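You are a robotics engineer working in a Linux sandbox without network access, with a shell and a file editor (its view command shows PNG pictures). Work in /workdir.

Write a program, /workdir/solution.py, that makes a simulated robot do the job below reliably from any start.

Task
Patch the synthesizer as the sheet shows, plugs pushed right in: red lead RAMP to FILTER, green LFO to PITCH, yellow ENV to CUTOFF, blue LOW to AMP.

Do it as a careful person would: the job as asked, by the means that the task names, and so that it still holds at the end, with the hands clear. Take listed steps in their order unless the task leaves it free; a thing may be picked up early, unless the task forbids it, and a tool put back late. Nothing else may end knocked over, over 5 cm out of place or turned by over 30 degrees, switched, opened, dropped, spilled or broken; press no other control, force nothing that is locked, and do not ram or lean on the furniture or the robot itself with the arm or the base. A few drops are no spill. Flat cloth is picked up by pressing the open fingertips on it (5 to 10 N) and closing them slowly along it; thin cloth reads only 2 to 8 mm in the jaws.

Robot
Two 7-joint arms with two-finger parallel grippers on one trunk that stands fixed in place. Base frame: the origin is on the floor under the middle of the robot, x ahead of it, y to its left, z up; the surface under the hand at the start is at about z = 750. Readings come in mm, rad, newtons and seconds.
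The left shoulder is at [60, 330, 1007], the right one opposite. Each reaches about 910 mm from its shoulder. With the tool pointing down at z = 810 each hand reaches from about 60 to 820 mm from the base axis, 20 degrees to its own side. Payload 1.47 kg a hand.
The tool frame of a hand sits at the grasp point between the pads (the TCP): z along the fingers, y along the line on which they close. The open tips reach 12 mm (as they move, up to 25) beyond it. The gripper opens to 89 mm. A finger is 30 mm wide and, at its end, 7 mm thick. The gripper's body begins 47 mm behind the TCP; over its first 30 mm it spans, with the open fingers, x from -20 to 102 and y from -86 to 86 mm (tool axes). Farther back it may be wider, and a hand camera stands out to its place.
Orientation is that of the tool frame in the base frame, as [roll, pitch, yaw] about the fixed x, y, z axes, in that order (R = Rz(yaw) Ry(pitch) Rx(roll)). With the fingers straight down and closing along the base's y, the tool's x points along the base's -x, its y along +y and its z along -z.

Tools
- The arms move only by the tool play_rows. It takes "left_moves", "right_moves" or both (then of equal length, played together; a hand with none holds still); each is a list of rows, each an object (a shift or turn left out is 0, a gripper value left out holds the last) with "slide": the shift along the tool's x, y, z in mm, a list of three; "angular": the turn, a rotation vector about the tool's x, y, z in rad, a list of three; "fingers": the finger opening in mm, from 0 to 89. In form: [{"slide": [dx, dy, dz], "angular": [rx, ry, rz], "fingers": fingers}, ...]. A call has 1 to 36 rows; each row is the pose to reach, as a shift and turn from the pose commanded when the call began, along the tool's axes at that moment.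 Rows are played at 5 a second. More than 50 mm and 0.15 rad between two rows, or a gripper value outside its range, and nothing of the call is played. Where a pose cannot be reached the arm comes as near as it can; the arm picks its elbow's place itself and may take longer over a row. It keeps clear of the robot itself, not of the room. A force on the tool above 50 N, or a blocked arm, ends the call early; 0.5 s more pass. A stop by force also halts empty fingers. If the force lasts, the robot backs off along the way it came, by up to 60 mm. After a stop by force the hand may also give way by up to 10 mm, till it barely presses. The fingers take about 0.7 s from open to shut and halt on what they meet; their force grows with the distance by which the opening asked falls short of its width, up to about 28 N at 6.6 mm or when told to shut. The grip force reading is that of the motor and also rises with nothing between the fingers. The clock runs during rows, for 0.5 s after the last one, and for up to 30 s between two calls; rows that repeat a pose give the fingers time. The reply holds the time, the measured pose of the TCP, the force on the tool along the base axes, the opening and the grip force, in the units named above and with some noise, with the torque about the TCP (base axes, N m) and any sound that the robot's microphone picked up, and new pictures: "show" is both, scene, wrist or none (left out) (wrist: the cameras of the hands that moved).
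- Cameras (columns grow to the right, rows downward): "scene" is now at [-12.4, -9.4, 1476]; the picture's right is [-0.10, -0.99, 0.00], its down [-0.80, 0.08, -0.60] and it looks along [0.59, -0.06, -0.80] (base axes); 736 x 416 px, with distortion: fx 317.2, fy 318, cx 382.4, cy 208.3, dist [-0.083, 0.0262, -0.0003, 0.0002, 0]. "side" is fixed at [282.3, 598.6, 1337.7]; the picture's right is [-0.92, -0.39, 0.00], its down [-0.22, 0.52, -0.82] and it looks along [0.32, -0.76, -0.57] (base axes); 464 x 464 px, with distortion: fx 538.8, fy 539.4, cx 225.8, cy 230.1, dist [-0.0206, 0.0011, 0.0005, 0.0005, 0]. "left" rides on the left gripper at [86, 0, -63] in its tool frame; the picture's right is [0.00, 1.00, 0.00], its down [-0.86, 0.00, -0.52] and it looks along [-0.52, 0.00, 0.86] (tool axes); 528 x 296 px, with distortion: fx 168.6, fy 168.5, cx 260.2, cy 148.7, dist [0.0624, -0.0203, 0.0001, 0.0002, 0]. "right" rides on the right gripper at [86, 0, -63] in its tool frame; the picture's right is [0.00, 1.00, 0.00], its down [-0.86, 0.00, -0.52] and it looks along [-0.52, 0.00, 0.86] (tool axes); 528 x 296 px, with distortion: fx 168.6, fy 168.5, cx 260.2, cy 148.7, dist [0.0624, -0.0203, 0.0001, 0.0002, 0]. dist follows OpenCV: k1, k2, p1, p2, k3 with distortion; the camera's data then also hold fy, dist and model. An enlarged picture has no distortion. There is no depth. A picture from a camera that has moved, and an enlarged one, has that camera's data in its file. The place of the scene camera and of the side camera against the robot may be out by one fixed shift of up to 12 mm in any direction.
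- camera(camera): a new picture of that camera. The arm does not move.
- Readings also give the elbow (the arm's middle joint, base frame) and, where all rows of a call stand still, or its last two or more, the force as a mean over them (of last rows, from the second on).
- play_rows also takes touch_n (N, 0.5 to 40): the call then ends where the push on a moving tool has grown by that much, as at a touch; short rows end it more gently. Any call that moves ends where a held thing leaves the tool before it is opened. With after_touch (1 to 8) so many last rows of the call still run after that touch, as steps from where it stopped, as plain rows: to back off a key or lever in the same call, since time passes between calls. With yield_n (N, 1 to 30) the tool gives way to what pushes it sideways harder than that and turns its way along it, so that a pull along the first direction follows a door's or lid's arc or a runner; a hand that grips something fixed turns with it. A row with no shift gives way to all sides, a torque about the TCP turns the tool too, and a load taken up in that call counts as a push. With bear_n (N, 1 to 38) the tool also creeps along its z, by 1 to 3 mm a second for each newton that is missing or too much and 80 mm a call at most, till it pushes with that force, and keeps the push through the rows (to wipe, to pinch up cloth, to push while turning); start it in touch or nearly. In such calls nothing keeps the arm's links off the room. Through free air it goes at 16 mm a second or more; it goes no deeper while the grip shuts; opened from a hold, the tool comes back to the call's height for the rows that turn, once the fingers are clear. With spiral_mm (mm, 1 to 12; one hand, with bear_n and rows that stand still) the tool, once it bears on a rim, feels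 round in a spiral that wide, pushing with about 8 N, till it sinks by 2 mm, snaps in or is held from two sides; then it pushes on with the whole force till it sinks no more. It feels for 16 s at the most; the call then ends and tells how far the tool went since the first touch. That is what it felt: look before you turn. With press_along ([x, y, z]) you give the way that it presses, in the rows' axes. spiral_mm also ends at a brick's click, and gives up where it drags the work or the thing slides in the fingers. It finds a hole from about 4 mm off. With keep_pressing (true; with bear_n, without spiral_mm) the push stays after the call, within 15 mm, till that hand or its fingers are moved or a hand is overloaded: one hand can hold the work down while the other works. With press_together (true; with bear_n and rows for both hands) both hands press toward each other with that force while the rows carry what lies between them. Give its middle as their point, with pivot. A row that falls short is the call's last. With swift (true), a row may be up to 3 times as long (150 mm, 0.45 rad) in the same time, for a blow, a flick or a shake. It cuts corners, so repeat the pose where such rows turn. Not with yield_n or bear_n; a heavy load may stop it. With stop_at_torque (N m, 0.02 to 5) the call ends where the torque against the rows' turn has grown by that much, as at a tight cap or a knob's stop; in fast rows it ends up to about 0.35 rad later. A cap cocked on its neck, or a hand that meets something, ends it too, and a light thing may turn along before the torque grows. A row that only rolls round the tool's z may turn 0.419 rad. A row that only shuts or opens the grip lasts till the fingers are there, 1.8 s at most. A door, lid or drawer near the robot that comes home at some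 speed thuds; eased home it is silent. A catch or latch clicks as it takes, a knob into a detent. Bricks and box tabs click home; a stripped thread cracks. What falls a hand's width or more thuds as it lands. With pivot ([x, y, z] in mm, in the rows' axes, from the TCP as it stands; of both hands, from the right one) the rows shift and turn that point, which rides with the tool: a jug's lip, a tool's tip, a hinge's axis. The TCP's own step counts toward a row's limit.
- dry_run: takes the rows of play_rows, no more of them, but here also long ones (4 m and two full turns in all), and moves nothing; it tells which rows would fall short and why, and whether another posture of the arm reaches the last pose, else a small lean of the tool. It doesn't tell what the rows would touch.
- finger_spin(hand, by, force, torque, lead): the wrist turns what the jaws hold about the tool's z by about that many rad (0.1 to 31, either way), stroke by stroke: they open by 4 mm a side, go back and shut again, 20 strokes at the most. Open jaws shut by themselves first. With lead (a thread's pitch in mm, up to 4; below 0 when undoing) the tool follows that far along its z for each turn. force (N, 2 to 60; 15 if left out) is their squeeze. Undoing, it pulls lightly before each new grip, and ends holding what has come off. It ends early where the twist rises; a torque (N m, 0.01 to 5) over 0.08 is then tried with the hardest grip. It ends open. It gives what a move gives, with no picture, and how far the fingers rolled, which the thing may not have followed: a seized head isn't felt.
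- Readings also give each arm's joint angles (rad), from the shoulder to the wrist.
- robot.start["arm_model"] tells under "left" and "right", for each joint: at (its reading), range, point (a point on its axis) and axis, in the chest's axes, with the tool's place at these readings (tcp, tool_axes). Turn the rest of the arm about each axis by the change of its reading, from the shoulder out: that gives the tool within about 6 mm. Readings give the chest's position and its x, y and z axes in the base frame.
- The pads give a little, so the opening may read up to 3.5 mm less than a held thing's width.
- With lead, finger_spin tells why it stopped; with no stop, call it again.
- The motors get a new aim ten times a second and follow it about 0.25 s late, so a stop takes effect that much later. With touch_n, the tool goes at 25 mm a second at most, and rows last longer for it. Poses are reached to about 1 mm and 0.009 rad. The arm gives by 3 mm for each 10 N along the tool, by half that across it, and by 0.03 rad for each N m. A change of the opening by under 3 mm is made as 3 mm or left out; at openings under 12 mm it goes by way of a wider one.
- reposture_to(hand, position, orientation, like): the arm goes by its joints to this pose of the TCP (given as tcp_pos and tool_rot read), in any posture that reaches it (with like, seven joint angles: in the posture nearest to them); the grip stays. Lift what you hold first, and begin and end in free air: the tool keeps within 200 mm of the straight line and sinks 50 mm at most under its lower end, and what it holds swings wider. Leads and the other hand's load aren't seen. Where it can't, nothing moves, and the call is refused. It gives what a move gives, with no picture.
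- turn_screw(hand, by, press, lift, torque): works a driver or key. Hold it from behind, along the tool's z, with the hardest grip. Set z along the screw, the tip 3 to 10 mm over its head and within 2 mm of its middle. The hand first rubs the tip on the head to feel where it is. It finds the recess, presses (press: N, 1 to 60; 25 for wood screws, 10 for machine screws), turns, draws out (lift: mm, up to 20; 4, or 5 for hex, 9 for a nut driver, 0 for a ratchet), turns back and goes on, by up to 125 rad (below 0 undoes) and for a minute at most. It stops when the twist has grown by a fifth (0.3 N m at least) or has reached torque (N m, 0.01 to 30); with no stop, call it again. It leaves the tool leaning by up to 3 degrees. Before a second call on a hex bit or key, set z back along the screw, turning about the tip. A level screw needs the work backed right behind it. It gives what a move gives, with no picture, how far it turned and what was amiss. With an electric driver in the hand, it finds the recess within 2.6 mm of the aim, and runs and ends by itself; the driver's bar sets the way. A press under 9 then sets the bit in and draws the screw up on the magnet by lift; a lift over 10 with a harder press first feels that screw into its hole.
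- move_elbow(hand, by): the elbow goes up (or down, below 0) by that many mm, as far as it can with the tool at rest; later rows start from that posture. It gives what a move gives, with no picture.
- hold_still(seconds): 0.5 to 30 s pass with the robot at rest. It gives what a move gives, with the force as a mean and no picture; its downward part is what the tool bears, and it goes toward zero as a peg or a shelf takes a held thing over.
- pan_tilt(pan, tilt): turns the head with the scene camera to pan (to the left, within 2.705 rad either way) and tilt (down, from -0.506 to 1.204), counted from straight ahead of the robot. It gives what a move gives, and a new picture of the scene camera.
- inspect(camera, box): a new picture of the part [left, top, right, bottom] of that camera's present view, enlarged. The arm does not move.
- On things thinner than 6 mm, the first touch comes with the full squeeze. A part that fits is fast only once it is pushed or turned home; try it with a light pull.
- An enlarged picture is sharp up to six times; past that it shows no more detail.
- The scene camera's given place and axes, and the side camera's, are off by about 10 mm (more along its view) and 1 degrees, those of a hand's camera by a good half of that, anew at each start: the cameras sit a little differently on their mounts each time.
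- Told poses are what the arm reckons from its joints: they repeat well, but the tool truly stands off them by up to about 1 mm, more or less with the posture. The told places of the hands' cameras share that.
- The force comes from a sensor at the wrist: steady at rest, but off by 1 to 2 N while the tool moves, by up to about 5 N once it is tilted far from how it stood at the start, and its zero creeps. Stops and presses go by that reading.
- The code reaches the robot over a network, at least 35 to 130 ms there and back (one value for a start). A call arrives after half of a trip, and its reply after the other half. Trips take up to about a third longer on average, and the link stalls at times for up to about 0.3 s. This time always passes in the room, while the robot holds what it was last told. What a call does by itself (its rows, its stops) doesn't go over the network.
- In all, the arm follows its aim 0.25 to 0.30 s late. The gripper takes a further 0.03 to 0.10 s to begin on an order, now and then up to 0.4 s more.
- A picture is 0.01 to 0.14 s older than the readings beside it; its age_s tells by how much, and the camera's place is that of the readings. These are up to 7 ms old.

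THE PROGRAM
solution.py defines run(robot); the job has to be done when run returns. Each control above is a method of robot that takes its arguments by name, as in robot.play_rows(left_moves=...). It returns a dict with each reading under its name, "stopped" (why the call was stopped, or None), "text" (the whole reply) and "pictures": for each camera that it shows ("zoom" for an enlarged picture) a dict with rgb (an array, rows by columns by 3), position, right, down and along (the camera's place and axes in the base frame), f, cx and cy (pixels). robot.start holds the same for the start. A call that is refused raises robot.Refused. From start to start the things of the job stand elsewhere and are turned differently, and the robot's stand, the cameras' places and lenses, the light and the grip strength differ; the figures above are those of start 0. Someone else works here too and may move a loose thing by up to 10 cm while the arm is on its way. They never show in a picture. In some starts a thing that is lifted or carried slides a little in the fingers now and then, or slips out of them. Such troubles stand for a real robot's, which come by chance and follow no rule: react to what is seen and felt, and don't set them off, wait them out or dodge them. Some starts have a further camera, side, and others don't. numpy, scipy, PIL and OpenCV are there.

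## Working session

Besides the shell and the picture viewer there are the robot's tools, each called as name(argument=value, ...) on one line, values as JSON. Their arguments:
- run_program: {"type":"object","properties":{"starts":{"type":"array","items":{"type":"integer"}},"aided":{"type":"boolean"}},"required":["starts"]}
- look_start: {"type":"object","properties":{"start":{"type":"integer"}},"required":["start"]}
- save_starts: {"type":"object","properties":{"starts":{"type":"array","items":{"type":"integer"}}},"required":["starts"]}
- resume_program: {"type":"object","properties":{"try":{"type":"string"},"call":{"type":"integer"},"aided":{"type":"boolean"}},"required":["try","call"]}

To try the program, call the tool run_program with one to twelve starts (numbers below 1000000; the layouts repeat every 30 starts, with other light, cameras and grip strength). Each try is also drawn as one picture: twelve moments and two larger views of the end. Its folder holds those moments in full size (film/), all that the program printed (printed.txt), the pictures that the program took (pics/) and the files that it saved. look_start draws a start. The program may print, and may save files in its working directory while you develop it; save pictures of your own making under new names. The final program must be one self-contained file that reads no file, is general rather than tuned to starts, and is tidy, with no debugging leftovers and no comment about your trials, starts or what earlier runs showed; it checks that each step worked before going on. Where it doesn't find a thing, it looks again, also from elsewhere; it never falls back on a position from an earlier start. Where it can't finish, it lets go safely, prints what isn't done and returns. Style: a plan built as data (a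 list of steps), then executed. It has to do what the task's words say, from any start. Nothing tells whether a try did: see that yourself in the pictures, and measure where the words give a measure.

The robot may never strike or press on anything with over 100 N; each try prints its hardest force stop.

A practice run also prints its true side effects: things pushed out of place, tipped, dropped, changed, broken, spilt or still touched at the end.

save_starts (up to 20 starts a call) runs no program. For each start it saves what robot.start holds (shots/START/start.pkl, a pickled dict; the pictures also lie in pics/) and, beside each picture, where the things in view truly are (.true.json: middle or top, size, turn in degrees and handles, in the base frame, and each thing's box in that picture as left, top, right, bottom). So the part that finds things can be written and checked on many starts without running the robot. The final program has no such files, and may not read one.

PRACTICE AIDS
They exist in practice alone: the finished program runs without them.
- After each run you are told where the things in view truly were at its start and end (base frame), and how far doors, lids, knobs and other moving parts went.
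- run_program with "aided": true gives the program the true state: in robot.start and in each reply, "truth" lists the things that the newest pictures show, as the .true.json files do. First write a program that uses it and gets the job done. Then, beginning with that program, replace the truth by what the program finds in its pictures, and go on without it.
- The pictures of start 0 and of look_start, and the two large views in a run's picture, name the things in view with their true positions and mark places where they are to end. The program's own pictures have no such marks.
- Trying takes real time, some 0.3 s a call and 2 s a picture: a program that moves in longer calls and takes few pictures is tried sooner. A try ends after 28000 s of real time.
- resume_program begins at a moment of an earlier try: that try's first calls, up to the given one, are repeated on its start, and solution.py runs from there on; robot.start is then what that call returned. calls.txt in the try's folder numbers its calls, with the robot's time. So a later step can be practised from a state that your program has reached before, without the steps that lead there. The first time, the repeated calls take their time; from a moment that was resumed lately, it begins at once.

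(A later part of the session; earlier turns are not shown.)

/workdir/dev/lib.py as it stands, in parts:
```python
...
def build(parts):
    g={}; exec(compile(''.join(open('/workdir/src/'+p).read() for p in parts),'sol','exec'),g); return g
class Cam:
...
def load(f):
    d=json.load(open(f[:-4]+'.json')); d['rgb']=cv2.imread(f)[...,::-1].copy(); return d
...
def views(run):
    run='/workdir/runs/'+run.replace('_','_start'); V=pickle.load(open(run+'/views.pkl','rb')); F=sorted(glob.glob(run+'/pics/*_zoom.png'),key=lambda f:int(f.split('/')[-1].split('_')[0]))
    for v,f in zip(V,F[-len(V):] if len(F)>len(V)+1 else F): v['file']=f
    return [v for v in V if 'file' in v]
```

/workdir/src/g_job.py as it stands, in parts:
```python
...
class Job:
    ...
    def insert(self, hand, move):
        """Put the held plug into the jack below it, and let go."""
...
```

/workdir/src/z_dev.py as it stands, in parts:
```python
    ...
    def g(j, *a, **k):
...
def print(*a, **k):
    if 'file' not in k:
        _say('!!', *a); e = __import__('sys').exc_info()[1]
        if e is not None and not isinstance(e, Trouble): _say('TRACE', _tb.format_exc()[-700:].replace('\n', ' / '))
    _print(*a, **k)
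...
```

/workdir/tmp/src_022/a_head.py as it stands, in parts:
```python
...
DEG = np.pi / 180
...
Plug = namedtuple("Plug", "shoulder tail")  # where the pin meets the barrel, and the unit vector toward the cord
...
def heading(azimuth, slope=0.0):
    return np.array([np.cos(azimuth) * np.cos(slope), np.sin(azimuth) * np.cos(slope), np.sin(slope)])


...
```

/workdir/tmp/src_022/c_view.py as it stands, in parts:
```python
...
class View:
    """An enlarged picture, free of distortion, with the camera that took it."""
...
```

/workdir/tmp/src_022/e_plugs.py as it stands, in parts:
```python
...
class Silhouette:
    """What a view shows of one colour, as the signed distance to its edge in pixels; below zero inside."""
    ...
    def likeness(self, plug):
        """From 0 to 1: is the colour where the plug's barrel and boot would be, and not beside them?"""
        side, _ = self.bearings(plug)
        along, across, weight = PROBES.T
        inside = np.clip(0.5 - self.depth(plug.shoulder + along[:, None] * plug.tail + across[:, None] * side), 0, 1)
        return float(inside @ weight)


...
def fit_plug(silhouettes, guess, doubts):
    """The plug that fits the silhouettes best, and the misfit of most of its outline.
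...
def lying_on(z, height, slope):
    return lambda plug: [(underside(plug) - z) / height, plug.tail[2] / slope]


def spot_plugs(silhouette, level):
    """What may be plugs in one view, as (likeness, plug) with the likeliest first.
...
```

View /workdir/tmp/m.png

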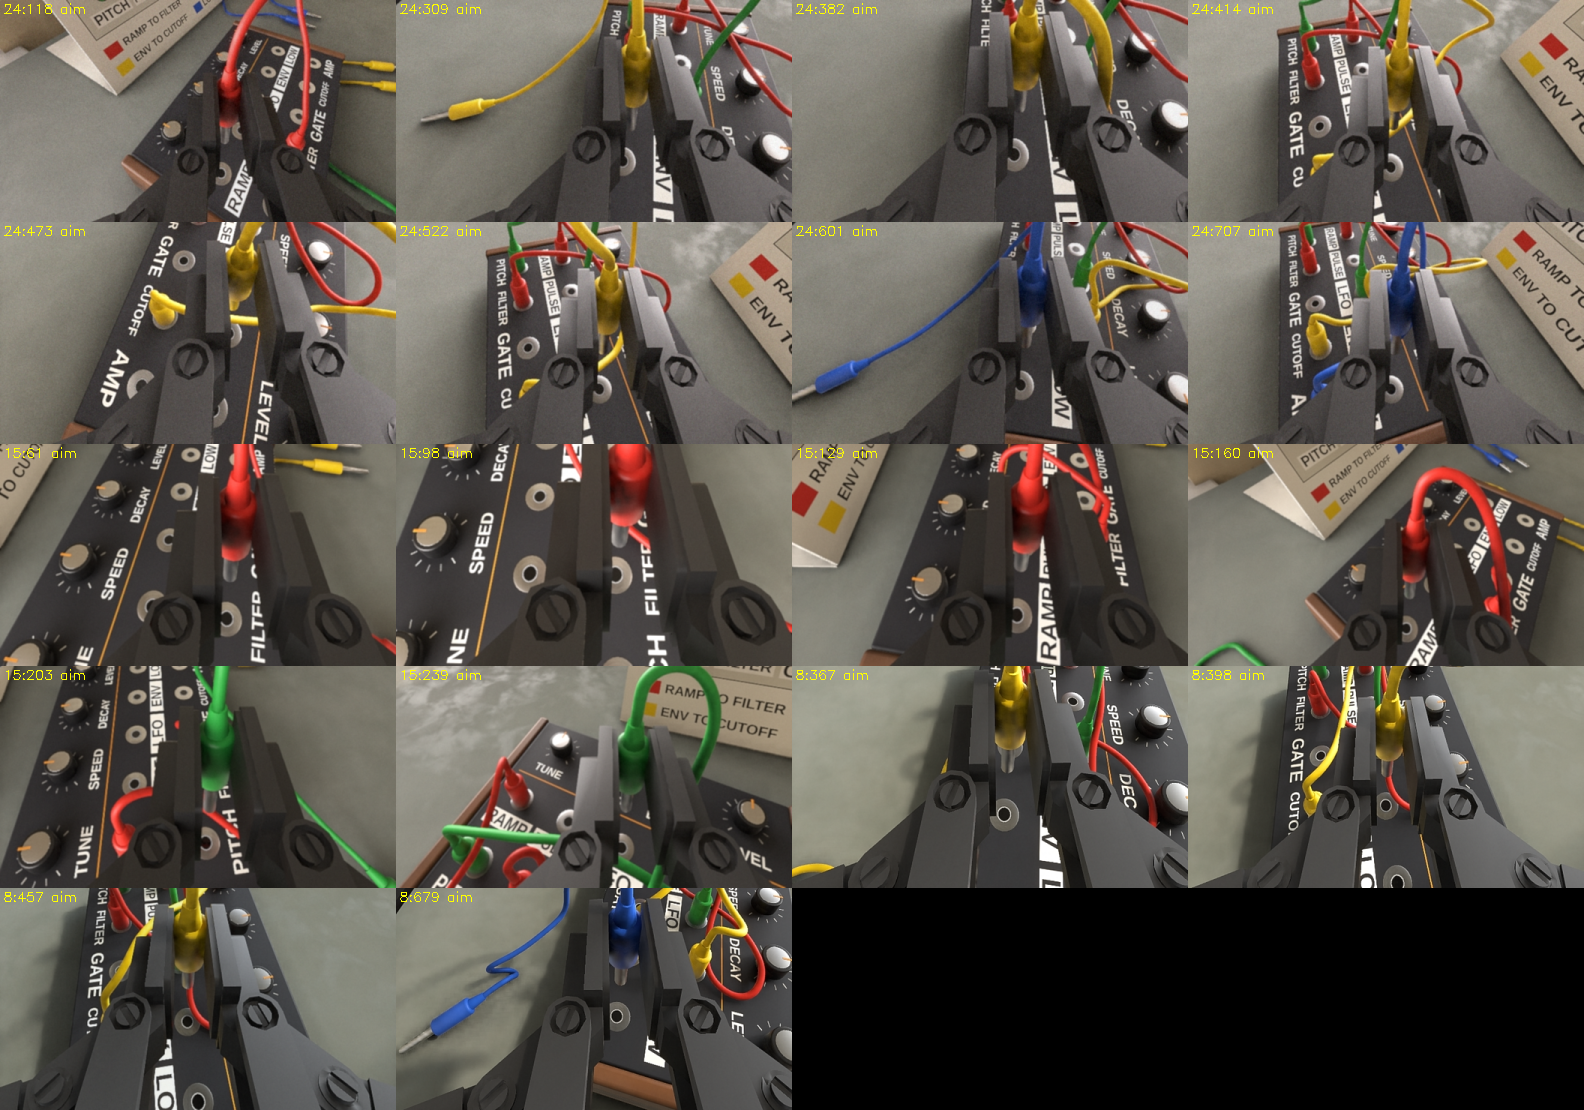

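```bash
cd /workdir; python3 - <<'E'
import pickle
vs=pickle.load(open('runs/025_start24/views.pkl','rb'))
last=None
for v in vs:
    t=[t for t in v['truth'] if 'synth' in t['name'] or 'level' in t['name']]
    s=str([{k:x[k] for k in x if k not in('box','size','bbox')} for x in t])
    if s!=last and t: print(v['n'],v['tag'],s[:600]); last=s
E
```

```text
12 calibrate [{'name': 'synthesizer tune knob', 'centre': [642.0, -36.0, 814.0], 'handles': [[642.0, -36.0, 816.0]], 'moves': 'turns', 'axis': [0.0, 0.0, -1.0], 'pivot': [642.0, -36.0, 806.0], 'now': 135.0, 'shut_open': [0.0, 270.0]}, {'name': 'synthesizer speed knob', 'centre': [643.0, -92.0, 814.0], 'handles': [[644.0, -92.0, 816.0]], 'moves': 'turns', 'axis': [0.0, 0.0, -1.0], 'pivot': [643.0, -92.0, 806.0], 'now': 135.0, 'shut_open': [0.0, 270.0]}, {'name': 'patch synthesizer', 'centre': [588.0, -121.0, 779.0], 'yaw': -88.0, 'tilt': 0, 'foot_top_z': [750.0, 808.0]}, {'name': 'synthesizer decay knob', '
15 calibrate [{'name': 'synthesizer decay knob', 'centre': [645.0, -148.0, 814.0], 'handles': [[645.0, -148.0, 816.0]], 'moves': 'turns', 'axis': [0.0, 0.0, -1.0], 'pivot': [645.0, -148.0, 806.0], 'now': 135.0, 'shut_open': [0.0, 270.0]}, {'name': 'patch synthesizer', 'centre': [588.0, -121.0, 779.0], 'yaw': -88.0, 'tilt': 0, 'foot_top_z': [750.0, 808.0]}, {'name': 'synthesizer speed knob', 'centre': [643.0, -92.0, 814.0], 'handles': [[644.0, -92.0, 816.0]], 'moves': 'turns', 'axis': [0.0, 0.0, -1.0], 'pivot': [643.0, -92.0, 806.0], 'now': 135.0, 'shut_open': [0.0, 270.0]}, {'name': 'synthesizer level knob
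18 calibrate [{'name': 'patch synthesizer', 'centre': [588.0, -121.0, 779.0], 'yaw': -88.0, 'tilt': 0, 'foot_top_z': [750.0, 808.0]}, {'name': 'synthesizer decay knob', 'centre': [645.0, -148.0, 814.0], 'handles': [[645.0, -148.0, 816.0]], 'moves': 'turns', 'axis': [0.0, 0.0, -1.0], 'pivot': [645.0, -148.0, 806.0], 'now': 135.0, 'shut_open': [0.0, 270.0]}, {'name': 'synthesizer speed knob', 'centre': [643.0, -92.0, 814.0], 'handles': [[644.0, -92.0, 816.0]], 'moves': 'turns', 'axis': [0.0, 0.0, -1.0], 'pivot': [643.0, -92.0, 806.0], 'now': 135.0, 'shut_open': [0.0, 270.0]}, {'name': 'synthesizer level knob
24 calibrate [{'name': 'synthesizer level knob', 'centre': [646.0, -204.0, 814.0], 'handles': [[646.0, -204.0, 816.0]], 'moves': 'turns', 'axis': [0.0, 0.0, -1.0], 'pivot': [646.0, -204.0, 806.0], 'now': 135.0, 'shut_open': [0.0, 270.0]}, {'name': 'synthesizer decay knob', 'centre': [645.0, -148.0, 814.0], 'handles': [[645.0, -148.0, 816.0]], 'moves': 'turns', 'axis': [0.0, 0.0, -1.0], 'pivot': [645.0, -148.0, 806.0], 'now': 135.0, 'shut_open': [0.0, 270.0]}, {'name': 'patch synthesizer', 'centre': [588.0, -121.0, 779.0], 'yaw': -88.0, 'tilt': 0, 'foot_top_z': [750.0, 808.0]}, {'name': 'synthesizer speed k
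27 calibrate [{'name': 'synthesizer speed knob', 'centre': [643.0, -92.0, 814.0], 'handles': [[644.0, -92.0, 816.0]], 'moves': 'turns', 'axis': [0.0, 0.0, -1.0], 'pivot': [643.0, -92.0, 806.0], 'now': 135.0, 'shut_open': [0.0, 270.0]}, {'name': 'patch synthesizer', 'centre': [588.0, -121.0, 779.0], 'yaw': -88.0, 'tilt': 0, 'foot_top_z': [750.0, 808.0]}, {'name': 'synthesizer decay knob', 'centre': [645.0, -148.0, 814.0], 'handles': [[645.0, -148.0, 816.0]], 'moves': 'turns', 'axis': [0.0, 0.0, -1.0], 'pivot': [645.0, -148.0, 806.0], 'now': 135.0, 'shut_open': [0.0, 270.0]}, {'name': 'synthesizer tune knob'
30 calibrate [{'name': 'patch synthesizer', 'centre': [588.0, -121.0, 779.0], 'yaw': -88.0, 'tilt': 0, 'foot_top_z': [750.0, 808.0]}, {'name': 'synthesizer tune knob', 'centre': [642.0, -36.0, 814.0], 'handles': [[642.0, -36.0, 816.0]], 'moves': 'turns', 'axis': [0.0, 0.0, -1.0], 'pivot': [642.0, -36.0, 806.0], 'now': 135.0, 'shut_open': [0.0, 270.0]}, {'name': 'synthesizer speed knob', 'centre': [643.0, -92.0, 814.0], 'handles': [[644.0, -92.0, 816.0]], 'moves': 'turns', 'axis': [0.0, 0.0, -1.0], 'pivot': [643.0, -92.0, 806.0], 'now': 135.0, 'shut_open': [0.0, 270.0]}, {'name': 'synthesizer decay knob', '
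38 pick_up [{'name': 'synthesizer tune knob', 'centre': [642.0, -36.0, 814.0], 'handles': [[642.0, -36.0, 816.0]], 'moves': 'turns', 'axis': [0.0, 0.0, -1.0], 'pivot': [642.0, -36.0, 806.0], 'now': 135.0, 'shut_open': [0.0, 270.0]}, {'name': 'synthesizer speed knob', 'centre': [643.0, -92.0, 814.0], 'handles': [[644.0, -92.0, 816.0]], 'moves': 'turns', 'axis': [0.0, 0.0, -1.0], 'pivot': [643.0, -92.0, 806.0], 'now': 135.0, 'shut_open': [0.0, 270.0]}, {'name': 'patch synthesizer', 'centre': [588.0, -121.0, 779.0], 'yaw': -88.0, 'tilt': 0, 'foot_top_z': [750.0, 808.0]}, {'name': 'synthesizer decay knob', '
77 pick_up [{'name': 'patch synthesizer', 'centre': [588.0, -121.0, 779.0], 'yaw': -89.0, 'tilt': 0, 'foot_top_z': [750.0, 808.0]}, {'name': 'synthesizer tune knob', 'centre': [642.0, -36.0, 814.0], 'handles': [[642.0, -36.0, 816.0]], 'moves': 'turns', 'axis': [0.0, 0.0, -1.0], 'pivot': [642.0, -36.0, 806.0], 'now': 135.0, 'shut_open': [0.0, 270.0]}, {'name': 'synthesizer speed knob', 'centre': [644.0, -92.0, 814.0], 'handles': [[644.0, -92.0, 816.0]], 'moves': 'turns', 'axis': [0.0, 0.0, -1.0], 'pivot': [644.0, -92.0, 806.0], 'now': 135.0, 'shut_open': [0.0, 270.0]}, {'name': 'synthesizer decay knob', '
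79 pick_up [{'name': 'synthesizer tune knob', 'centre': [642.0, -36.0, 814.0], 'handles': [[642.0, -36.0, 816.0]], 'moves': 'turns', 'axis': [0.0, 0.0, -1.0], 'pivot': [642.0, -36.0, 806.0], 'now': 135.0, 'shut_open': [0.0, 270.0]}, {'name': 'patch synthesizer', 'centre': [588.0, -121.0, 779.0], 'yaw': -89.0, 'tilt': 0, 'foot_top_z': [750.0, 808.0]}, {'name': 'synthesizer speed knob', 'centre': [644.0, -92.0, 814.0], 'handles': [[644.0, -92.0, 816.0]], 'moves': 'turns', 'axis': [0.0, 0.0, -1.0], 'pivot': [644.0, -92.0, 806.0], 'now': 135.0, 'shut_open': [0.0, 270.0]}, {'name': 'synthesizer decay knob', '
83 pick_up [{'name': 'patch synthesizer', 'centre': [588.0, -121.0, 779.0], 'yaw': -89.0, 'tilt': 0, 'foot_top_z': [750.0, 808.0]}, {'name': 'synthesizer tune knob', 'centre': [642.0, -36.0, 814.0], 'handles': [[642.0, -36.0, 816.0]], 'moves': 'turns', 'axis': [0.0, 0.0, -1.0], 'pivot': [642.0, -36.0, 806.0], 'now': 135.0, 'shut_open': [0.0, 270.0]}, {'name': 'synthesizer speed knob', 'centre': [644.0, -92.0, 814.0], 'handles': [[644.0, -92.0, 816.0]], 'moves': 'turns', 'axis': [0.0, 0.0, -1.0], 'pivot': [644.0, -92.0, 806.0], 'now': 135.0, 'shut_open': [0.0, 270.0]}, {'name': 'synthesizer decay knob', '
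104 pick_up [{'name': 'synthesizer tune knob', 'centre': [642.0, -36.0, 814.0], 'handles': [[642.0, -36.0, 816.0]], 'moves': 'turns', 'axis': [0.0, 0.0, -1.0], 'pivot': [642.0, -36.0, 806.0], 'now': 135.0, 'shut_open': [0.0, 270.0]}, {'name': 'patch synthesizer', 'centre': [588.0, -121.0, 779.0], 'yaw': -89.0, 'tilt': 0, 'foot_top_z': [750.0, 808.0]}, {'name': 'synthesizer speed knob', 'centre': [644.0, -92.0, 814.0], 'handles': [[644.0, -92.0, 816.0]], 'moves': 'turns', 'axis': [0.0, 0.0, -1.0], 'pivot': [644.0, -92.0, 806.0], 'now': 135.0, 'shut_open': [0.0, 270.0]}, {'name': 'synthesizer decay knob', '
108 pick_up [{'name': 'patch synthesizer', 'centre': [588.0, -121.0, 779.0], 'yaw': -89.0, 'tilt': 0, 'foot_top_z': [750.0, 808.0]}, {'name': 'synthesizer tune knob', 'centre': [642.0, -36.0, 814.0], 'handles': [[642.0, -36.0, 816.0]], 'moves': 'turns', 'axis': [0.0, 0.0, -1.0], 'pivot': [642.0, -36.0, 806.0], 'now': 135.0, 'shut_open': [0.0, 270.0]}, {'name': 'synthesizer speed knob', 'centre': [644.0, -92.0, 814.0], 'handles': [[644.0, -92.0, 816.0]], 'moves': 'turns', 'axis': [0.0, 0.0, -1.0], 'pivot': [644.0, -92.0, 806.0], 'now': 135.0, 'shut_open': [0.0, 270.0]}, {'name': 'synthesizer decay knob', '
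117 aim [{'name': 'synthesizer tune knob', 'centre': [642.0, -36.0, 814.0], 'handles': [[642.0, -36.0, 816.0]], 'moves': 'turns', 'axis': [0.0, 0.0, -1.0], 'pivot': [642.0, -36.0, 806.0], 'now': 135.0, 'shut_open': [0.0, 270.0]}, {'name': 'synthesizer speed knob', 'centre': [644.0, -92.0, 814.0], 'handles': [[644.0, -92.0, 816.0]], 'moves': 'turns', 'axis': [0.0, 0.0, -1.0], 'pivot': [644.0, -92.0, 806.0], 'now': 135.0, 'shut_open': [0.0, 270.0]}, {'name': 'patch synthesizer', 'centre': [588.0, -121.0, 779.0], 'yaw': -89.0, 'tilt': 0, 'foot_top_z': [750.0, 808.0]}, {'name': 'synthesizer decay knob', '
165 pick_up [{'name': 'patch synthesizer', 'centre': [588.0, -121.0, 779.0], 'yaw': -88.0, 'tilt': 0, 'foot_top_z': [750.0, 808.0]}, {'name': 'synthesizer decay knob', 'centre': [645.0, -148.0, 814.0], 'handles': [[645.0, -148.0, 816.0]], 'moves': 'turns', 'axis': [0.0, 0.0, -1.0], 'pivot': [645.0, -148.0, 806.0], 'now': 135.0, 'shut_open': [0.0, 270.0]}, {'name': 'synthesizer speed knob', 'centre': [643.0, -92.0, 814.0], 'handles': [[643.0, -92.0, 816.0]], 'moves': 'turns', 'axis': [0.0, 0.0, -1.0], 'pivot': [643.0, -92.0, 806.0], 'now': 135.0, 'shut_open': [0.0, 270.0]}, {'name': 'synthesizer level knob
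167 pick_up [{'name': 'patch synthesizer', 'centre': [588.0, -121.0, 779.0], 'yaw': -88.0, 'tilt': 0, 'foot_top_z': [750.0, 808.0]}, {'name': 'synthesizer speed knob', 'centre': [643.0, -92.0, 814.0], 'handles': [[643.0, -92.0, 816.0]], 'moves': 'turns', 'axis': [0.0, 0.0, -1.0], 'pivot': [643.0, -92.0, 806.0], 'now': 135.0, 'shut_open': [0.0, 270.0]}, {'name': 'synthesizer tune knob', 'centre': [642.0, -36.0, 814.0], 'handles': [[642.0, -36.0, 816.0]], 'moves': 'turns', 'axis': [0.0, 0.0, -1.0], 'pivot': [642.0, -36.0, 806.0], 'now': 135.0, 'shut_open': [0.0, 270.0]}, {'name': 'synthesizer decay knob', '
171 pick_up [{'name': 'patch synthesizer', 'centre': [588.0, -121.0, 779.0], 'yaw': -88.0, 'tilt': 0, 'foot_top_z': [750.0, 808.0]}, {'name': 'synthesizer speed knob', 'centre': [643.0, -92.0, 814.0], 'handles': [[643.0, -92.0, 816.0]], 'moves': 'turns', 'axis': [0.0, 0.0, -1.0], 'pivot': [643.0, -92.0, 806.0], 'now': 135.0, 'shut_open': [0.0, 270.0]}, {'name': 'synthesizer decay knob', 'centre': [645.0, -148.0, 814.0], 'handles': [[645.0, -148.0, 816.0]], 'moves': 'turns', 'axis': [0.0, 0.0, -1.0], 'pivot': [645.0, -148.0, 806.0], 'now': 135.0, 'shut_open': [0.0, 270.0]}, {'name': 'synthesizer tune knob'
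188 pick_up [{'name': 'patch synthesizer', 'centre': [588.0, -121.0, 779.0], 'yaw': -88.0, 'tilt': 0, 'foot_top_z': [750.0, 808.0]}, {'name': 'synthesizer speed knob', 'centre': [643.0, -92.0, 814.0], 'handles': [[643.0, -92.0, 816.0]], 'moves': 'turns', 'axis': [0.0, 0.0, -1.0], 'pivot': [643.0, -92.0, 806.0], 'now': 135.0, 'shut_open': [0.0, 270.0]}, {'name': 'synthesizer tune knob', 'centre': [642.0, -36.0, 814.0], 'handles': [[642.0, -36.0, 816.0]], 'moves': 'turns', 'axis': [0.0, 0.0, -1.0], 'pivot': [642.0, -36.0, 806.0], 'now': 135.0, 'shut_open': [0.0, 270.0]}, {'name': 'synthesizer decay knob', '
190 pick_up [{'name': 'patch synthesizer', 'centre': [588.0, -121.0, 779.0], 'yaw': -88.0, 'tilt': 0, 'foot_top_z': [750.0, 808.0]}, {'name': 'synthesizer tune knob', 'centre': [642.0, -36.0, 814.0], 'handles': [[642.0, -36.0, 816.0]], 'moves': 'turns', 'axis': [0.0, 0.0, -1.0], 'pivot': [642.0, -36.0, 806.0], 'now': 135.0, 'shut_open': [0.0, 270.0]}, {'name': 'synthesizer speed knob', 'centre': [643.0, -92.0, 814.0], 'handles': [[643.0, -92.0, 816.0]], 'moves': 'turns', 'axis': [0.0, 0.0, -1.0], 'pivot': [643.0, -92.0, 806.0], 'now': 135.0, 'shut_open': [0.0, 270.0]}, {'name': 'synthesizer decay knob', '
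224 aim [{'name': 'synthesizer tune knob', 'centre': [642.0, -36.0, 814.0], 'handles': [[642.0, -36.0, 816.0]], 'moves': 'turns', 'axis': [0.0, 0.0, -1.0], 'pivot': [642.0, -36.0, 806.0], 'now': 135.0, 'shut_open': [0.0, 270.0]}, {'name': 'synthesizer speed knob', 'centre': [643.0, -92.0, 814.0], 'handles': [[643.0, -92.0, 816.0]], 'moves': 'turns', 'axis': [0.0, 0.0, -1.0], 'pivot': [643.0, -92.0, 806.0], 'now': 135.0, 'shut_open': [0.0, 270.0]}, {'name': 'patch synthesizer', 'centre': [588.0, -121.0, 779.0], 'yaw': -88.0, 'tilt': 0, 'foot_top_z': [750.0, 808.0]}, {'name': 'synthesizer decay knob', '
241 pick_up [{'name': 'patch synthesizer', 'centre': [588.0, -121.0, 779.0], 'yaw': -88.0, 'tilt': 0, 'foot_top_z': [750.0, 808.0]}, {'name': 'synthesizer speed knob', 'centre': [643.0, -92.0, 814.0], 'handles': [[643.0, -92.0, 816.0]], 'moves': 'turns', 'axis': [0.0, 0.0, -1.0], 'pivot': [643.0, -92.0, 806.0], 'now': 135.0, 'shut_open': [0.0, 270.0]}, {'name': 'synthesizer tune knob', 'centre': [641.0, -36.0, 814.0], 'handles': [[641.0, -36.0, 816.0]], 'moves': 'turns', 'axis': [0.0, 0.0, -1.0], 'pivot': [641.0, -36.0, 806.0], 'now': 135.0, 'shut_open': [0.0, 270.0]}, {'name': 'synthesizer decay knob', '
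243 pick_up [{'name': 'patch synthesizer', 'centre': [588.0, -121.0, 779.0], 'yaw': -88.0, 'tilt': 0, 'foot_top_z': [750.0, 808.0]}, {'name': 'synthesizer tune knob', 'centre': [641.0, -36.0, 814.0], 'handles': [[641.0, -36.0, 816.0]], 'moves': 'turns', 'axis': [0.0, 0.0, -1.0], 'pivot': [641.0, -36.0, 806.0], 'now': 135.0, 'shut_open': [0.0, 270.0]}, {'name': 'synthesizer speed knob', 'centre': [643.0, -92.0, 814.0], 'handles': [[643.0, -92.0, 816.0]], 'moves': 'turns', 'axis': [0.0, 0.0, -1.0], 'pivot': [643.0, -92.0, 806.0], 'now': 135.0, 'shut_open': [0.0, 270.0]}, {'name': 'synthesizer decay knob', '
256 aim [{'name': 'synthesizer decay knob', 'centre': [645.0, -148.0, 814.0], 'handles': [[645.0, -148.0, 816.0]], 'moves': 'turns', 'axis': [0.0, 0.0, -1.0], 'pivot': [645.0, -148.0, 806.0], 'now': 135.0, 'shut_open': [0.0, 270.0]}, {'name': 'synthesizer speed knob', 'centre': [643.0, -92.0, 814.0], 'handles': [[643.0, -92.0, 816.0]], 'moves': 'turns', 'axis': [0.0, 0.0, -1.0], 'pivot': [643.0, -92.0, 806.0], 'now': 135.0, 'shut_open': [0.0, 270.0]}, {'name': 'patch synthesizer', 'centre': [588.0, -121.0, 779.0], 'yaw': -88.0, 'tilt': 0, 'foot_top_z': [750.0, 808.0]}, {'name': 'synthesizer level knob
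272 pick_up [{'name': 'synthesizer level knob', 'centre': [646.0, -204.0, 814.0], 'handles': [[646.0, -204.0, 816.0]], 'moves': 'turns', 'axis': [0.0, 0.0, -1.0], 'pivot': [646.0, -204.0, 806.0], 'now': 135.0, 'shut_open': [0.0, 270.0]}, {'name': 'patch synthesizer', 'centre': [588.0, -121.0, 779.0], 'yaw': -88.0, 'tilt': 0, 'foot_top_z': [750.0, 808.0]}, {'name': 'synthesizer decay knob', 'centre': [645.0, -148.0, 814.0], 'handles': [[645.0, -148.0, 816.0]], 'moves': 'turns', 'axis': [0.0, 0.0, -1.0], 'pivot': [645.0, -148.0, 806.0], 'now': 135.0, 'shut_open': [0.0, 270.0]}, {'name': 'synthesizer speed k
274 pick_up [{'name': 'patch synthesizer', 'centre': [588.0, -121.0, 779.0], 'yaw': -88.0, 'tilt': 0, 'foot_top_z': [750.0, 808.0]}, {'name': 'synthesizer level knob', 'centre': [646.0, -204.0, 814.0], 'handles': [[646.0, -204.0, 816.0]], 'moves': 'turns', 'axis': [0.0, 0.0, -1.0], 'pivot': [646.0, -204.0, 806.0], 'now': 135.0, 'shut_open': [0.0, 270.0]}, {'name': 'synthesizer decay knob', 'centre': [645.0, -148.0, 814.0], 'handles': [[645.0, -148.0, 816.0]], 'moves': 'turns', 'axis': [0.0, 0.0, -1.0], 'pivot': [645.0, -148.0, 806.0], 'now': 135.0, 'shut_open': [0.0, 270.0]}, {'name': 'synthesizer speed k
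308 aim [{'name': 'synthesizer level knob', 'centre': [645.0, -202.0, 814.0], 'handles': [[645.0, -202.0, 816.0]], 'moves': 'turns', 'axis': [0.0, 0.0, -1.0], 'pivot': [645.0, -202.0, 806.0], 'now': 135.0, 'shut_open': [0.0, 270.0]}, {'name': 'synthesizer decay knob', 'centre': [643.0, -146.0, 814.0], 'handles': [[643.0, -146.0, 816.0]], 'moves': 'turns', 'axis': [0.0, 0.0, -1.0], 'pivot': [643.0, -146.0, 806.0], 'now': 135.0, 'shut_open': [0.0, 270.0]}, {'name': 'patch synthesizer', 'centre': [586.0, -120.0, 779.0], 'yaw': -88.0, 'tilt': 0, 'foot_top_z': [750.0, 808.0]}, {'name': 'synthesizer speed k
< truncated lines 26-33 >
... -90.0, 816.0]], 'moves': 'turns', 'axis': [0.0, 0.0, -1.0], '
429 pick_up [{'name': 'synthesizer level knob', 'centre': [645.0, -202.0, 814.0], 'handles': [[645.0, -202.0, 816.0]], 'moves': 'turns', 'axis': [0.0, 0.0, -1.0], 'pivot': [645.0, -202.0, 806.0], 'now': 174.9, 'shut_open': [0.0, 270.0]}, {'name': 'synthesizer decay knob', 'centre': [643.0, -146.0, 814.0], 'handles': [[643.0, -146.0, 816.0]], 'moves': 'turns', 'axis': [0.0, 0.0, -1.0], 'pivot': [643.0, -146.0, 806.0], 'now': 135.0, 'shut_open': [0.0, 270.0]}, {'name': 'patch synthesizer', 'centre': [586.0, -120.0, 779.0], 'yaw': -88.0, 'tilt': 0, 'foot_top_z': [750.0, 808.0]}, {'name': 'synthesizer speed k
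435 pick_up [{'name': 'synthesizer level knob', 'centre': [645.0, -202.0, 814.0], 'handles': [[645.0, -202.0, 816.0]], 'moves': 'turns', 'axis': [0.0, 0.0, -1.0], 'pivot': [645.0, -202.0, 806.0], 'now': 174.9, 'shut_open': [0.0, 270.0]}, {'name': 'patch synthesizer', 'centre': [586.0, -120.0, 779.0], 'yaw': -88.0, 'tilt': 0, 'foot_top_z': [750.0, 808.0]}, {'name': 'synthesizer decay knob', 'centre': [643.0, -146.0, 814.0], 'handles': [[643.0, -146.0, 816.0]], 'moves': 'turns', 'axis': [0.0, 0.0, -1.0], 'pivot': [643.0, -146.0, 806.0], 'now': 135.0, 'shut_open': [0.0, 270.0]}, {'name': 'synthesizer speed k
443 aim [{'name': 'synthesizer level knob', 'centre': [645.0, -202.0, 814.0], 'handles': [[645.0, -202.0, 816.0]], 'moves': 'turns', 'axis': [0.0, 0.0, -1.0], 'pivot': [645.0, -202.0, 806.0], 'now': 174.9, 'shut_open': [0.0, 270.0]}, {'name': 'synthesizer decay knob', 'centre': [643.0, -146.0, 814.0], 'handles': [[643.0, -146.0, 816.0]], 'moves': 'turns', 'axis': [0.0, 0.0, -1.0], 'pivot': [643.0, -146.0, 806.0], 'now': 135.0, 'shut_open': [0.0, 270.0]}, {'name': 'synthesizer speed knob', 'centre': [642.0, -90.0, 814.0], 'handles': [[642.0, -90.0, 816.0]], 'moves': 'turns', 'axis': [0.0, 0.0, -1.0], '
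458 pick_up [{'name': 'synthesizer level knob', 'centre': [645.0, -202.0, 814.0], 'handles': [[645.0, -202.0, 816.0]], 'moves': 'turns', 'axis': [0.0, 0.0, -1.0], 'pivot': [645.0, -202.0, 806.0], 'now': 174.9, 'shut_open': [0.0, 270.0]}, {'name': 'synthesizer decay knob', 'centre': [643.0, -146.0, 814.0], 'handles': [[643.0, -146.0, 816.0]], 'moves': 'turns', 'axis': [0.0, 0.0, -1.0], 'pivot': [643.0, -146.0, 806.0], 'now': 135.0, 'shut_open': [0.0, 270.0]}, {'name': 'patch synthesizer', 'centre': [586.0, -120.0, 779.0], 'yaw': -88.0, 'tilt': 0, 'foot_top_z': [750.0, 808.0]}, {'name': 'synthesizer speed k
460 pick_up [{'name': 'synthesizer level knob', 'centre': [645.0, -202.0, 814.0], 'handles': [[645.0, -202.0, 816.0]], 'moves': 'turns', 'axis': [0.0, 0.0, -1.0], 'pivot': [645.0, -202.0, 806.0], 'now': 174.9, 'shut_open': [0.0, 270.0]}, {'name': 'patch synthesizer', 'centre': [586.0, -120.0, 779.0], 'yaw': -88.0, 'tilt': 0, 'foot_top_z': [750.0, 808.0]}, {'name': 'synthesizer decay knob', 'centre': [643.0, -146.0, 814.0], 'handles': [[643.0, -146.0, 816.0]], 'moves': 'turns', 'axis': [0.0, 0.0, -1.0], 'pivot': [643.0, -146.0, 806.0], 'now': 135.0, 'shut_open': [0.0, 270.0]}, {'name': 'synthesizer speed k
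472 aim [{'name': 'synthesizer level knob', 'centre': [645.0, -202.0, 814.0], 'handles': [[645.0, -202.0, 816.0]], 'moves': 'turns', 'axis': [0.0, 0.0, -1.0], 'pivot': [645.0, -202.0, 806.0], 'now': 174.9, 'shut_open': [0.0, 270.0]}, {'name': 'synthesizer decay knob', 'centre': [643.0, -146.0, 814.0], 'handles': [[643.0, -146.0, 816.0]], 'moves': 'turns', 'axis': [0.0, 0.0, -1.0], 'pivot': [643.0, -146.0, 806.0], 'now': 135.0, 'shut_open': [0.0, 270.0]}, {'name': 'synthesizer speed knob', 'centre': [642.0, -90.0, 814.0], 'handles': [[642.0, -90.0, 816.0]], 'moves': 'turns', 'axis': [0.0, 0.0, -1.0], '
479 push_home [{'name': 'synthesizer level knob', 'centre': [645.0, -202.0, 814.0], 'handles': [[645.0, -202.0, 816.0]], 'moves': 'turns', 'axis': [0.0, 0.0, -1.0], 'pivot': [645.0, -202.0, 806.0], 'now': 174.9, 'shut_open': [0.0, 270.0]}, {'name': 'synthesizer decay knob', 'centre': [643.0, -146.0, 814.0], 'handles': [[643.0, -146.0, 816.0]], 'moves': 'turns', 'axis': [0.0, 0.0, -1.0], 'pivot': [643.0, -146.0, 806.0], 'now': 135.0, 'shut_open': [0.0, 270.0]}, {'name': 'patch synthesizer', 'centre': [586.0, -120.0, 779.0], 'yaw': -88.0, 'tilt': 0, 'foot_top_z': [750.0, 808.0]}, {'name': 'synthesizer speed k
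499 pinch [{'name': 'synthesizer decay knob', 'centre': [643.0, -146.0, 814.0], 'handles': [[643.0, -146.0, 816.0]], 'moves': 'turns', 'axis': [0.0, 0.0, -1.0], 'pivot': [643.0, -146.0, 806.0], 'now': 135.0, 'shut_open': [0.0, 270.0]}, {'name': 'synthesizer level knob', 'centre': [644.0, -202.0, 814.0], 'handles': [[644.0, -202.0, 816.0]], 'moves': 'turns', 'axis': [0.0, 0.0, -1.0], 'pivot': [644.0, -202.0, 806.0], 'now': 218.5, 'shut_open': [0.0, 270.0]}, {'name': 'patch synthesizer', 'centre': [586.0, -120.0, 779.0], 'yaw': -89.0, 'tilt': 0, 'foot_top_z': [750.0, 808.0]}, {'name': 'synthesizer speed k
506 pick_up [{'name': 'synthesizer level knob', 'centre': [644.0, -202.0, 814.0], 'handles': [[644.0, -202.0, 816.0]], 'moves': 'turns', 'axis': [0.0, 0.0, -1.0], 'pivot': [644.0, -202.0, 806.0], 'now': 218.5, 'shut_open': [0.0, 270.0]}, {'name': 'synthesizer decay knob', 'centre': [643.0, -146.0, 814.0], 'handles': [[643.0, -146.0, 816.0]], 'moves': 'turns', 'axis': [0.0, 0.0, -1.0], 'pivot': [643.0, -146.0, 806.0], 'now': 135.0, 'shut_open': [0.0, 270.0]}, {'name': 'patch synthesizer', 'centre': [586.0, -120.0, 779.0], 'yaw': -89.0, 'tilt': 0, 'foot_top_z': [750.0, 808.0]}, {'name': 'synthesizer speed k
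512 pick_up [{'name': 'synthesizer level knob', 'centre': [644.0, -202.0, 814.0], 'handles': [[644.0, -202.0, 816.0]], 'moves': 'turns', 'axis': [0.0, 0.0, -1.0], 'pivot': [644.0, -202.0, 806.0], 'now': 218.5, 'shut_open': [0.0, 270.0]}, {'name': 'patch synthesizer', 'centre': [586.0, -120.0, 779.0], 'yaw': -89.0, 'tilt': 0, 'foot_top_z': [750.0, 808.0]}, {'name': 'synthesizer decay knob', 'centre': [643.0, -146.0, 814.0], 'handles': [[643.0, -146.0, 816.0]], 'moves': 'turns', 'axis': [0.0, 0.0, -1.0], 'pivot': [643.0, -146.0, 806.0], 'now': 135.0, 'shut_open': [0.0, 270.0]}, {'name': 'synthesizer speed k
521 aim [{'name': 'synthesizer level knob', 'centre': [644.0, -202.0, 814.0], 'handles': [[644.0, -202.0, 816.0]], 'moves': 'turns', 'axis': [0.0, 0.0, -1.0], 'pivot': [644.0, -202.0, 806.0], 'now': 218.5, 'shut_open': [0.0, 270.0]}, {'name': 'synthesizer decay knob', 'centre': [643.0, -146.0, 814.0], 'handles': [[643.0, -146.0, 816.0]], 'moves': 'turns', 'axis': [0.0, 0.0, -1.0], 'pivot': [643.0, -146.0, 806.0], 'now': 135.0, 'shut_open': [0.0, 270.0]}, {'name': 'synthesizer speed knob', 'centre': [641.0, -90.0, 814.0], 'handles': [[641.0, -90.0, 816.0]], 'moves': 'turns', 'axis': [0.0, 0.0, -1.0], '
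527 push_home [{'name': 'synthesizer level knob', 'centre': [644.0, -202.0, 814.0], 'handles': [[644.0, -202.0, 816.0]], 'moves': 'turns', 'axis': [0.0, 0.0, -1.0], 'pivot': [644.0, -202.0, 806.0], 'now': 218.5, 'shut_open': [0.0, 270.0]}, {'name': 'synthesizer decay knob', 'centre': [643.0, -146.0, 814.0], 'handles': [[643.0, -146.0, 816.0]], 'moves': 'turns', 'axis': [0.0, 0.0, -1.0], 'pivot': [643.0, -146.0, 806.0], 'now': 135.0, 'shut_open': [0.0, 270.0]}, {'name': 'patch synthesizer', 'centre': [586.0, -120.0, 779.0], 'yaw': -89.0, 'tilt': 0, 'foot_top_z': [750.0, 808.0]}, {'name': 'synthesizer speed k
548 pick_up [{'name': 'patch synthesizer', 'centre': [586.0, -120.0, 779.0], 'yaw': -89.0, 'tilt': 0, 'foot_top_z': [750.0, 808.0]}, {'name': 'synthesizer speed knob', 'centre': [641.0, -91.0, 814.0], 'handles': [[641.0, -91.0, 816.0]], 'moves': 'turns', 'axis': [0.0, 0.0, -1.0], 'pivot': [641.0, -91.0, 806.0], 'now': 135.0, 'shut_open': [0.0, 270.0]}, {'name': 'synthesizer tune knob', 'centre': [640.0, -35.0, 814.0], 'handles': [[640.0, -35.0, 816.0]], 'moves': 'turns', 'axis': [0.0, 0.0, -1.0], 'pivot': [640.0, -35.0, 806.0], 'now': 135.0, 'shut_open': [0.0, 270.0]}, {'name': 'synthesizer decay knob', '
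550 pick_up [{'name': 'patch synthesizer', 'centre': [586.0, -120.0, 779.0], 'yaw': -89.0, 'tilt': 0, 'foot_top_z': [750.0, 808.0]}, {'name': 'synthesizer tune knob', 'centre': [640.0, -35.0, 814.0], 'handles': [[640.0, -35.0, 816.0]], 'moves': 'turns', 'axis': [0.0, 0.0, -1.0], 'pivot': [640.0, -35.0, 806.0], 'now': 135.0, 'shut_open': [0.0, 270.0]}, {'name': 'synthesizer speed knob', 'centre': [641.0, -91.0, 814.0], 'handles': [[641.0, -91.0, 816.0]], 'moves': 'turns', 'axis': [0.0, 0.0, -1.0], 'pivot': [641.0, -91.0, 806.0], 'now': 135.0, 'shut_open': [0.0, 270.0]}, {'name': 'synthesizer decay knob', '
562 aim [{'name': 'synthesizer level knob', 'centre': [644.0, -203.0, 814.0], 'handles': [[644.0, -203.0, 816.0]], 'moves': 'turns', 'axis': [0.0, 0.0, -1.0], 'pivot': [644.0, -203.0, 806.0], 'now': 218.5, 'shut_open': [0.0, 270.0]}, {'name': 'synthesizer decay knob', 'centre': [642.0, -147.0, 814.0], 'handles': [[642.0, -147.0, 816.0]], 'moves': 'turns', 'axis': [0.0, 0.0, -1.0], 'pivot': [642.0, -147.0, 806.0], 'now': 135.0, 'shut_open': [0.0, 270.0]}, {'name': 'synthesizer speed knob', 'centre': [641.0, -91.0, 814.0], 'handles': [[641.0, -91.0, 816.0]], 'moves': 'turns', 'axis': [0.0, 0.0, -1.0], '
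578 pick_up [{'name': 'synthesizer level knob', 'centre': [644.0, -203.0, 814.0], 'handles': [[644.0, -203.0, 816.0]], 'moves': 'turns', 'axis': [0.0, 0.0, -1.0], 'pivot': [644.0, -203.0, 806.0], 'now': 218.5, 'shut_open': [0.0, 270.0]}, {'name': 'synthesizer decay knob', 'centre': [642.0, -147.0, 814.0], 'handles': [[642.0, -147.0, 816.0]], 'moves': 'turns', 'axis': [0.0, 0.0, -1.0], 'pivot': [642.0, -147.0, 806.0], 'now': 135.0, 'shut_open': [0.0, 270.0]}, {'name': 'patch synthesizer', 'centre': [586.0, -120.0, 779.0], 'yaw': -89.0, 'tilt': 0, 'foot_top_z': [750.0, 808.0]}]
600 aim [{'name': 'synthesizer level knob', 'centre': [644.0, -203.0, 814.0], 'handles': [[644.0, -203.0, 816.0]], 'moves': 'turns', 'axis': [0.0, 0.0, -1.0], 'pivot': [644.0, -203.0, 806.0], 'now': 218.5, 'shut_open': [0.0, 270.0]}, {'name': 'synthesizer decay knob', 'centre': [642.0, -147.0, 814.0], 'handles': [[642.0, -147.0, 816.0]], 'moves': 'turns', 'axis': [0.0, 0.0, -1.0], 'pivot': [642.0, -147.0, 806.0], 'now': 135.0, 'shut_open': [0.0, 270.0]}, {'name': 'patch synthesizer', 'centre': [586.0, -120.0, 779.0], 'yaw': -89.0, 'tilt': 0, 'foot_top_z': [750.0, 808.0]}, {'name': 'synthesizer speed k
621 pick_up [{'name': 'synthesizer level knob', 'centre': [644.0, -203.0, 814.0], 'handles': [[644.0, -203.0, 816.0]], 'moves': 'turns', 'axis': [0.0, 0.0, -1.0], 'pivot': [644.0, -203.0, 806.0], 'now': 218.5, 'shut_open': [0.0, 270.0]}, {'name': 'patch synthesizer', 'centre': [586.0, -120.0, 779.0], 'yaw': -89.0, 'tilt': 0, 'foot_top_z': [750.0, 808.0]}, {'name': 'synthesizer decay knob', 'centre': [642.0, -147.0, 814.0], 'handles': [[642.0, -147.0, 816.0]], 'moves': 'turns', 'axis': [0.0, 0.0, -1.0], 'pivot': [642.0, -147.0, 806.0], 'now': 135.0, 'shut_open': [0.0, 270.0]}, {'name': 'synthesizer speed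 k
636 aim [{'name': 'synthesizer level knob', 'centre': [644.0, -203.0, 814.0], 'handles': [[644.0, -203.0, 816.0]], 'moves': 'turns', 'axis': [0.0, 0.0, -1.0], 'pivot': [644.0, -203.0, 806.0], 'now': 218.5, 'shut_open': [0.0, 270.0]}, {'name': 'synthesizer decay knob', 'centre': [642.0, -147.0, 814.0], 'handles': [[642.0, -147.0, 816.0]], 'moves': 'turns', 'axis': [0.0, 0.0, -1.0], 'pivot': [642.0, -147.0, 806.0], 'now': 135.0, 'shut_open': [0.0, 270.0]}, {'name': 'patch synthesizer', 'centre': [586.0, -120.0, 779.0], 'yaw': -89.0, 'tilt': 0, 'foot_top_z': [750.0, 808.0]}, {'name': 'synthesizer speed k
653 pick_up [{'name': 'synthesizer level knob', 'centre': [644.0, -203.0, 814.0], 'handles': [[644.0, -203.0, 816.0]], 'moves': 'turns', 'axis': [0.0, 0.0, -1.0], 'pivot': [644.0, -203.0, 806.0], 'now': 218.5, 'shut_open': [0.0, 270.0]}, {'name': 'patch synthesizer', 'centre': [586.0, -120.0, 779.0], 'yaw': -89.0, 'tilt': 0, 'foot_top_z': [750.0, 808.0]}, {'name': 'synthesizer decay knob', 'centre': [642.0, -147.0, 814.0], 'handles': [[642.0, -147.0, 816.0]], 'moves': 'turns', 'axis': [0.0, 0.0, -1.0], 'pivot': [642.0, -147.0, 806.0], 'now': 135.0, 'shut_open': [0.0, 270.0]}, {'name': 'synthesizer speed k
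655 pick_up [{'name': 'patch synthesizer', 'centre': [586.0, -120.0, 779.0], 'yaw': -89.0, 'tilt': 0, 'foot_top_z': [750.0, 808.0]}, {'name': 'synthesizer level knob', 'centre': [644.0, -203.0, 814.0], 'handles': [[644.0, -203.0, 816.0]], 'moves': 'turns', 'axis': [0.0, 0.0, -1.0], 'pivot': [644.0, -203.0, 806.0], 'now': 218.5, 'shut_open': [0.0, 270.0]}, {'name': 'synthesizer decay knob', 'centre': [642.0, -147.0, 814.0], 'handles': [[642.0, -147.0, 816.0]], 'moves': 'turns', 'axis': [0.0, 0.0, -1.0], 'pivot': [642.0, -147.0, 806.0], 'now': 135.0, 'shut_open': [0.0, 270.0]}, {'name': 'synthesizer speed k
667 aim [{'name': 'synthesizer level knob', 'centre': [644.0, -203.0, 814.0], 'handles': [[644.0, -203.0, 816.0]], 'moves': 'turns', 'axis': [0.0, 0.0, -1.0], 'pivot': [644.0, -203.0, 806.0], 'now': 218.5, 'shut_open': [0.0, 270.0]}, {'name': 'synthesizer decay knob', 'centre': [642.0, -147.0, 814.0], 'handles': [[642.0, -147.0, 816.0]], 'moves': 'turns', 'axis': [0.0, 0.0, -1.0], 'pivot': [642.0, -147.0, 806.0], 'now': 135.0, 'shut_open': [0.0, 270.0]}, {'name': 'patch synthesizer', 'centre': [586.0, -120.0, 779.0], 'yaw': -89.0, 'tilt': 0, 'foot_top_z': [750.0, 808.0]}, {'name': 'synthesizer speed k
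691 pick_up [{'name': 'synthesizer level knob', 'centre': [644.0, -203.0, 814.0], 'handles': [[644.0, -203.0, 816.0]], 'moves': 'turns', 'axis': [0.0, 0.0, -1.0], 'pivot': [644.0, -203.0, 806.0], 'now': 218.5, 'shut_open': [0.0, 270.0]}, {'name': 'synthesizer decay knob', 'centre': [643.0, -147.0, 814.0], 'handles': [[643.0, -147.0, 816.0]], 'moves': 'turns', 'axis': [0.0, 0.0, -1.0], 'pivot': [643.0, -147.0, 806.0], 'now': 135.0, 'shut_open': [0.0, 270.0]}, {'name': 'patch synthesizer', 'centre': [586.0, -120.0, 779.0], 'yaw': -89.0, 'tilt': 0, 'foot_top_z': [750.0, 808.0]}]
693 pick_up [{'name': 'synthesizer level knob', 'centre': [644.0, -203.0, 814.0], 'handles': [[644.0, -203.0, 816.0]], 'moves': 'turns', 'axis': [0.0, 0.0, -1.0], 'pivot': [644.0, -203.0, 806.0], 'now': 218.5, 'shut_open': [0.0, 270.0]}, {'name': 'synthesizer decay knob', 'centre': [643.0, -147.0, 814.0], 'handles': [[643.0, -147.0, 816.0]], 'moves': 'turns', 'axis': [0.0, 0.0, -1.0], 'pivot': [643.0, -147.0, 806.0], 'now': 135.0, 'shut_open': [0.0, 270.0]}, {'name': 'patch synthesizer', 'centre': [586.0, -120.0, 779.0], 'yaw': -89.0, 'tilt': 0, 'foot_top_z': [750.0, 808.0]}, {'name': 'synthesizer speed k
```

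```bash
cd /workdir; cat > tmp/mp.py <<'E'
import sys,re; sys.path.insert(0,'/workdir/dev')
from lib import *
G=build(['a_head.py','b_arm.py','c_view.py','d_panel.py','e_plugs.py','f_bench.py']); globals().update(G)
def mk(v):
    c=Cam(v['cam']); c.fix=v['fix']; return View(c,load(v['file']))
run,colour=sys.argv[1:3]; ns=[int(a) for a in sys.argv[3:]]
vs=[v for v in views(run) if ns[0]<=v['n']<=ns[1] and v['tag']=='pick_up']
t=[t for t in vs[0]['truth'] if t['name']==colour+' plug']; print([(x['centre'],x['yaw'],x['tilt']) for x in t])
x=min(t,key=lambda x:x['centre'][2]); tail=heading((x['yaw']-90)*DEG); g=Plug(np.array(x['centre'])-6.5*tail,tail)
ss=[Silhouette(mk(v),colour,g.shoulder) for v in vs]
print([[ (round(l,2),p.shoulder.round()) for l,p in spot_plugs(s,lambda _:750.)] for s in ss])
p,m=fit_plug(ss,g,lying_on(750,10,0.4)); print(p,m,[s.likeness(p) for s in ss])
E
python3 tmp/mp.py 025_21 blue 683 688; python3 tmp/v.py 3 1 025_21:683-688,640-649
```

```text
[([611.0, -218.0, 757.0], 149.0, 88), ([604.0, -70.0, 813.0], 4.0, 0)]
[[(0.67, array([ 607., -222.,  759.]))], [(0.58, array([526., -87., 757.])), (0.47, array([ 625., -199.,  759.])), (0.25, array([607., -58., 757.]))]]
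Plug(shoulder=array([ 610.98, -220.55,  765.73]), tail=array([ 0.52,  0.82, -0.24])) 1.2408703116817787 [0.7944725520195497, 0.6787980048633729]
```

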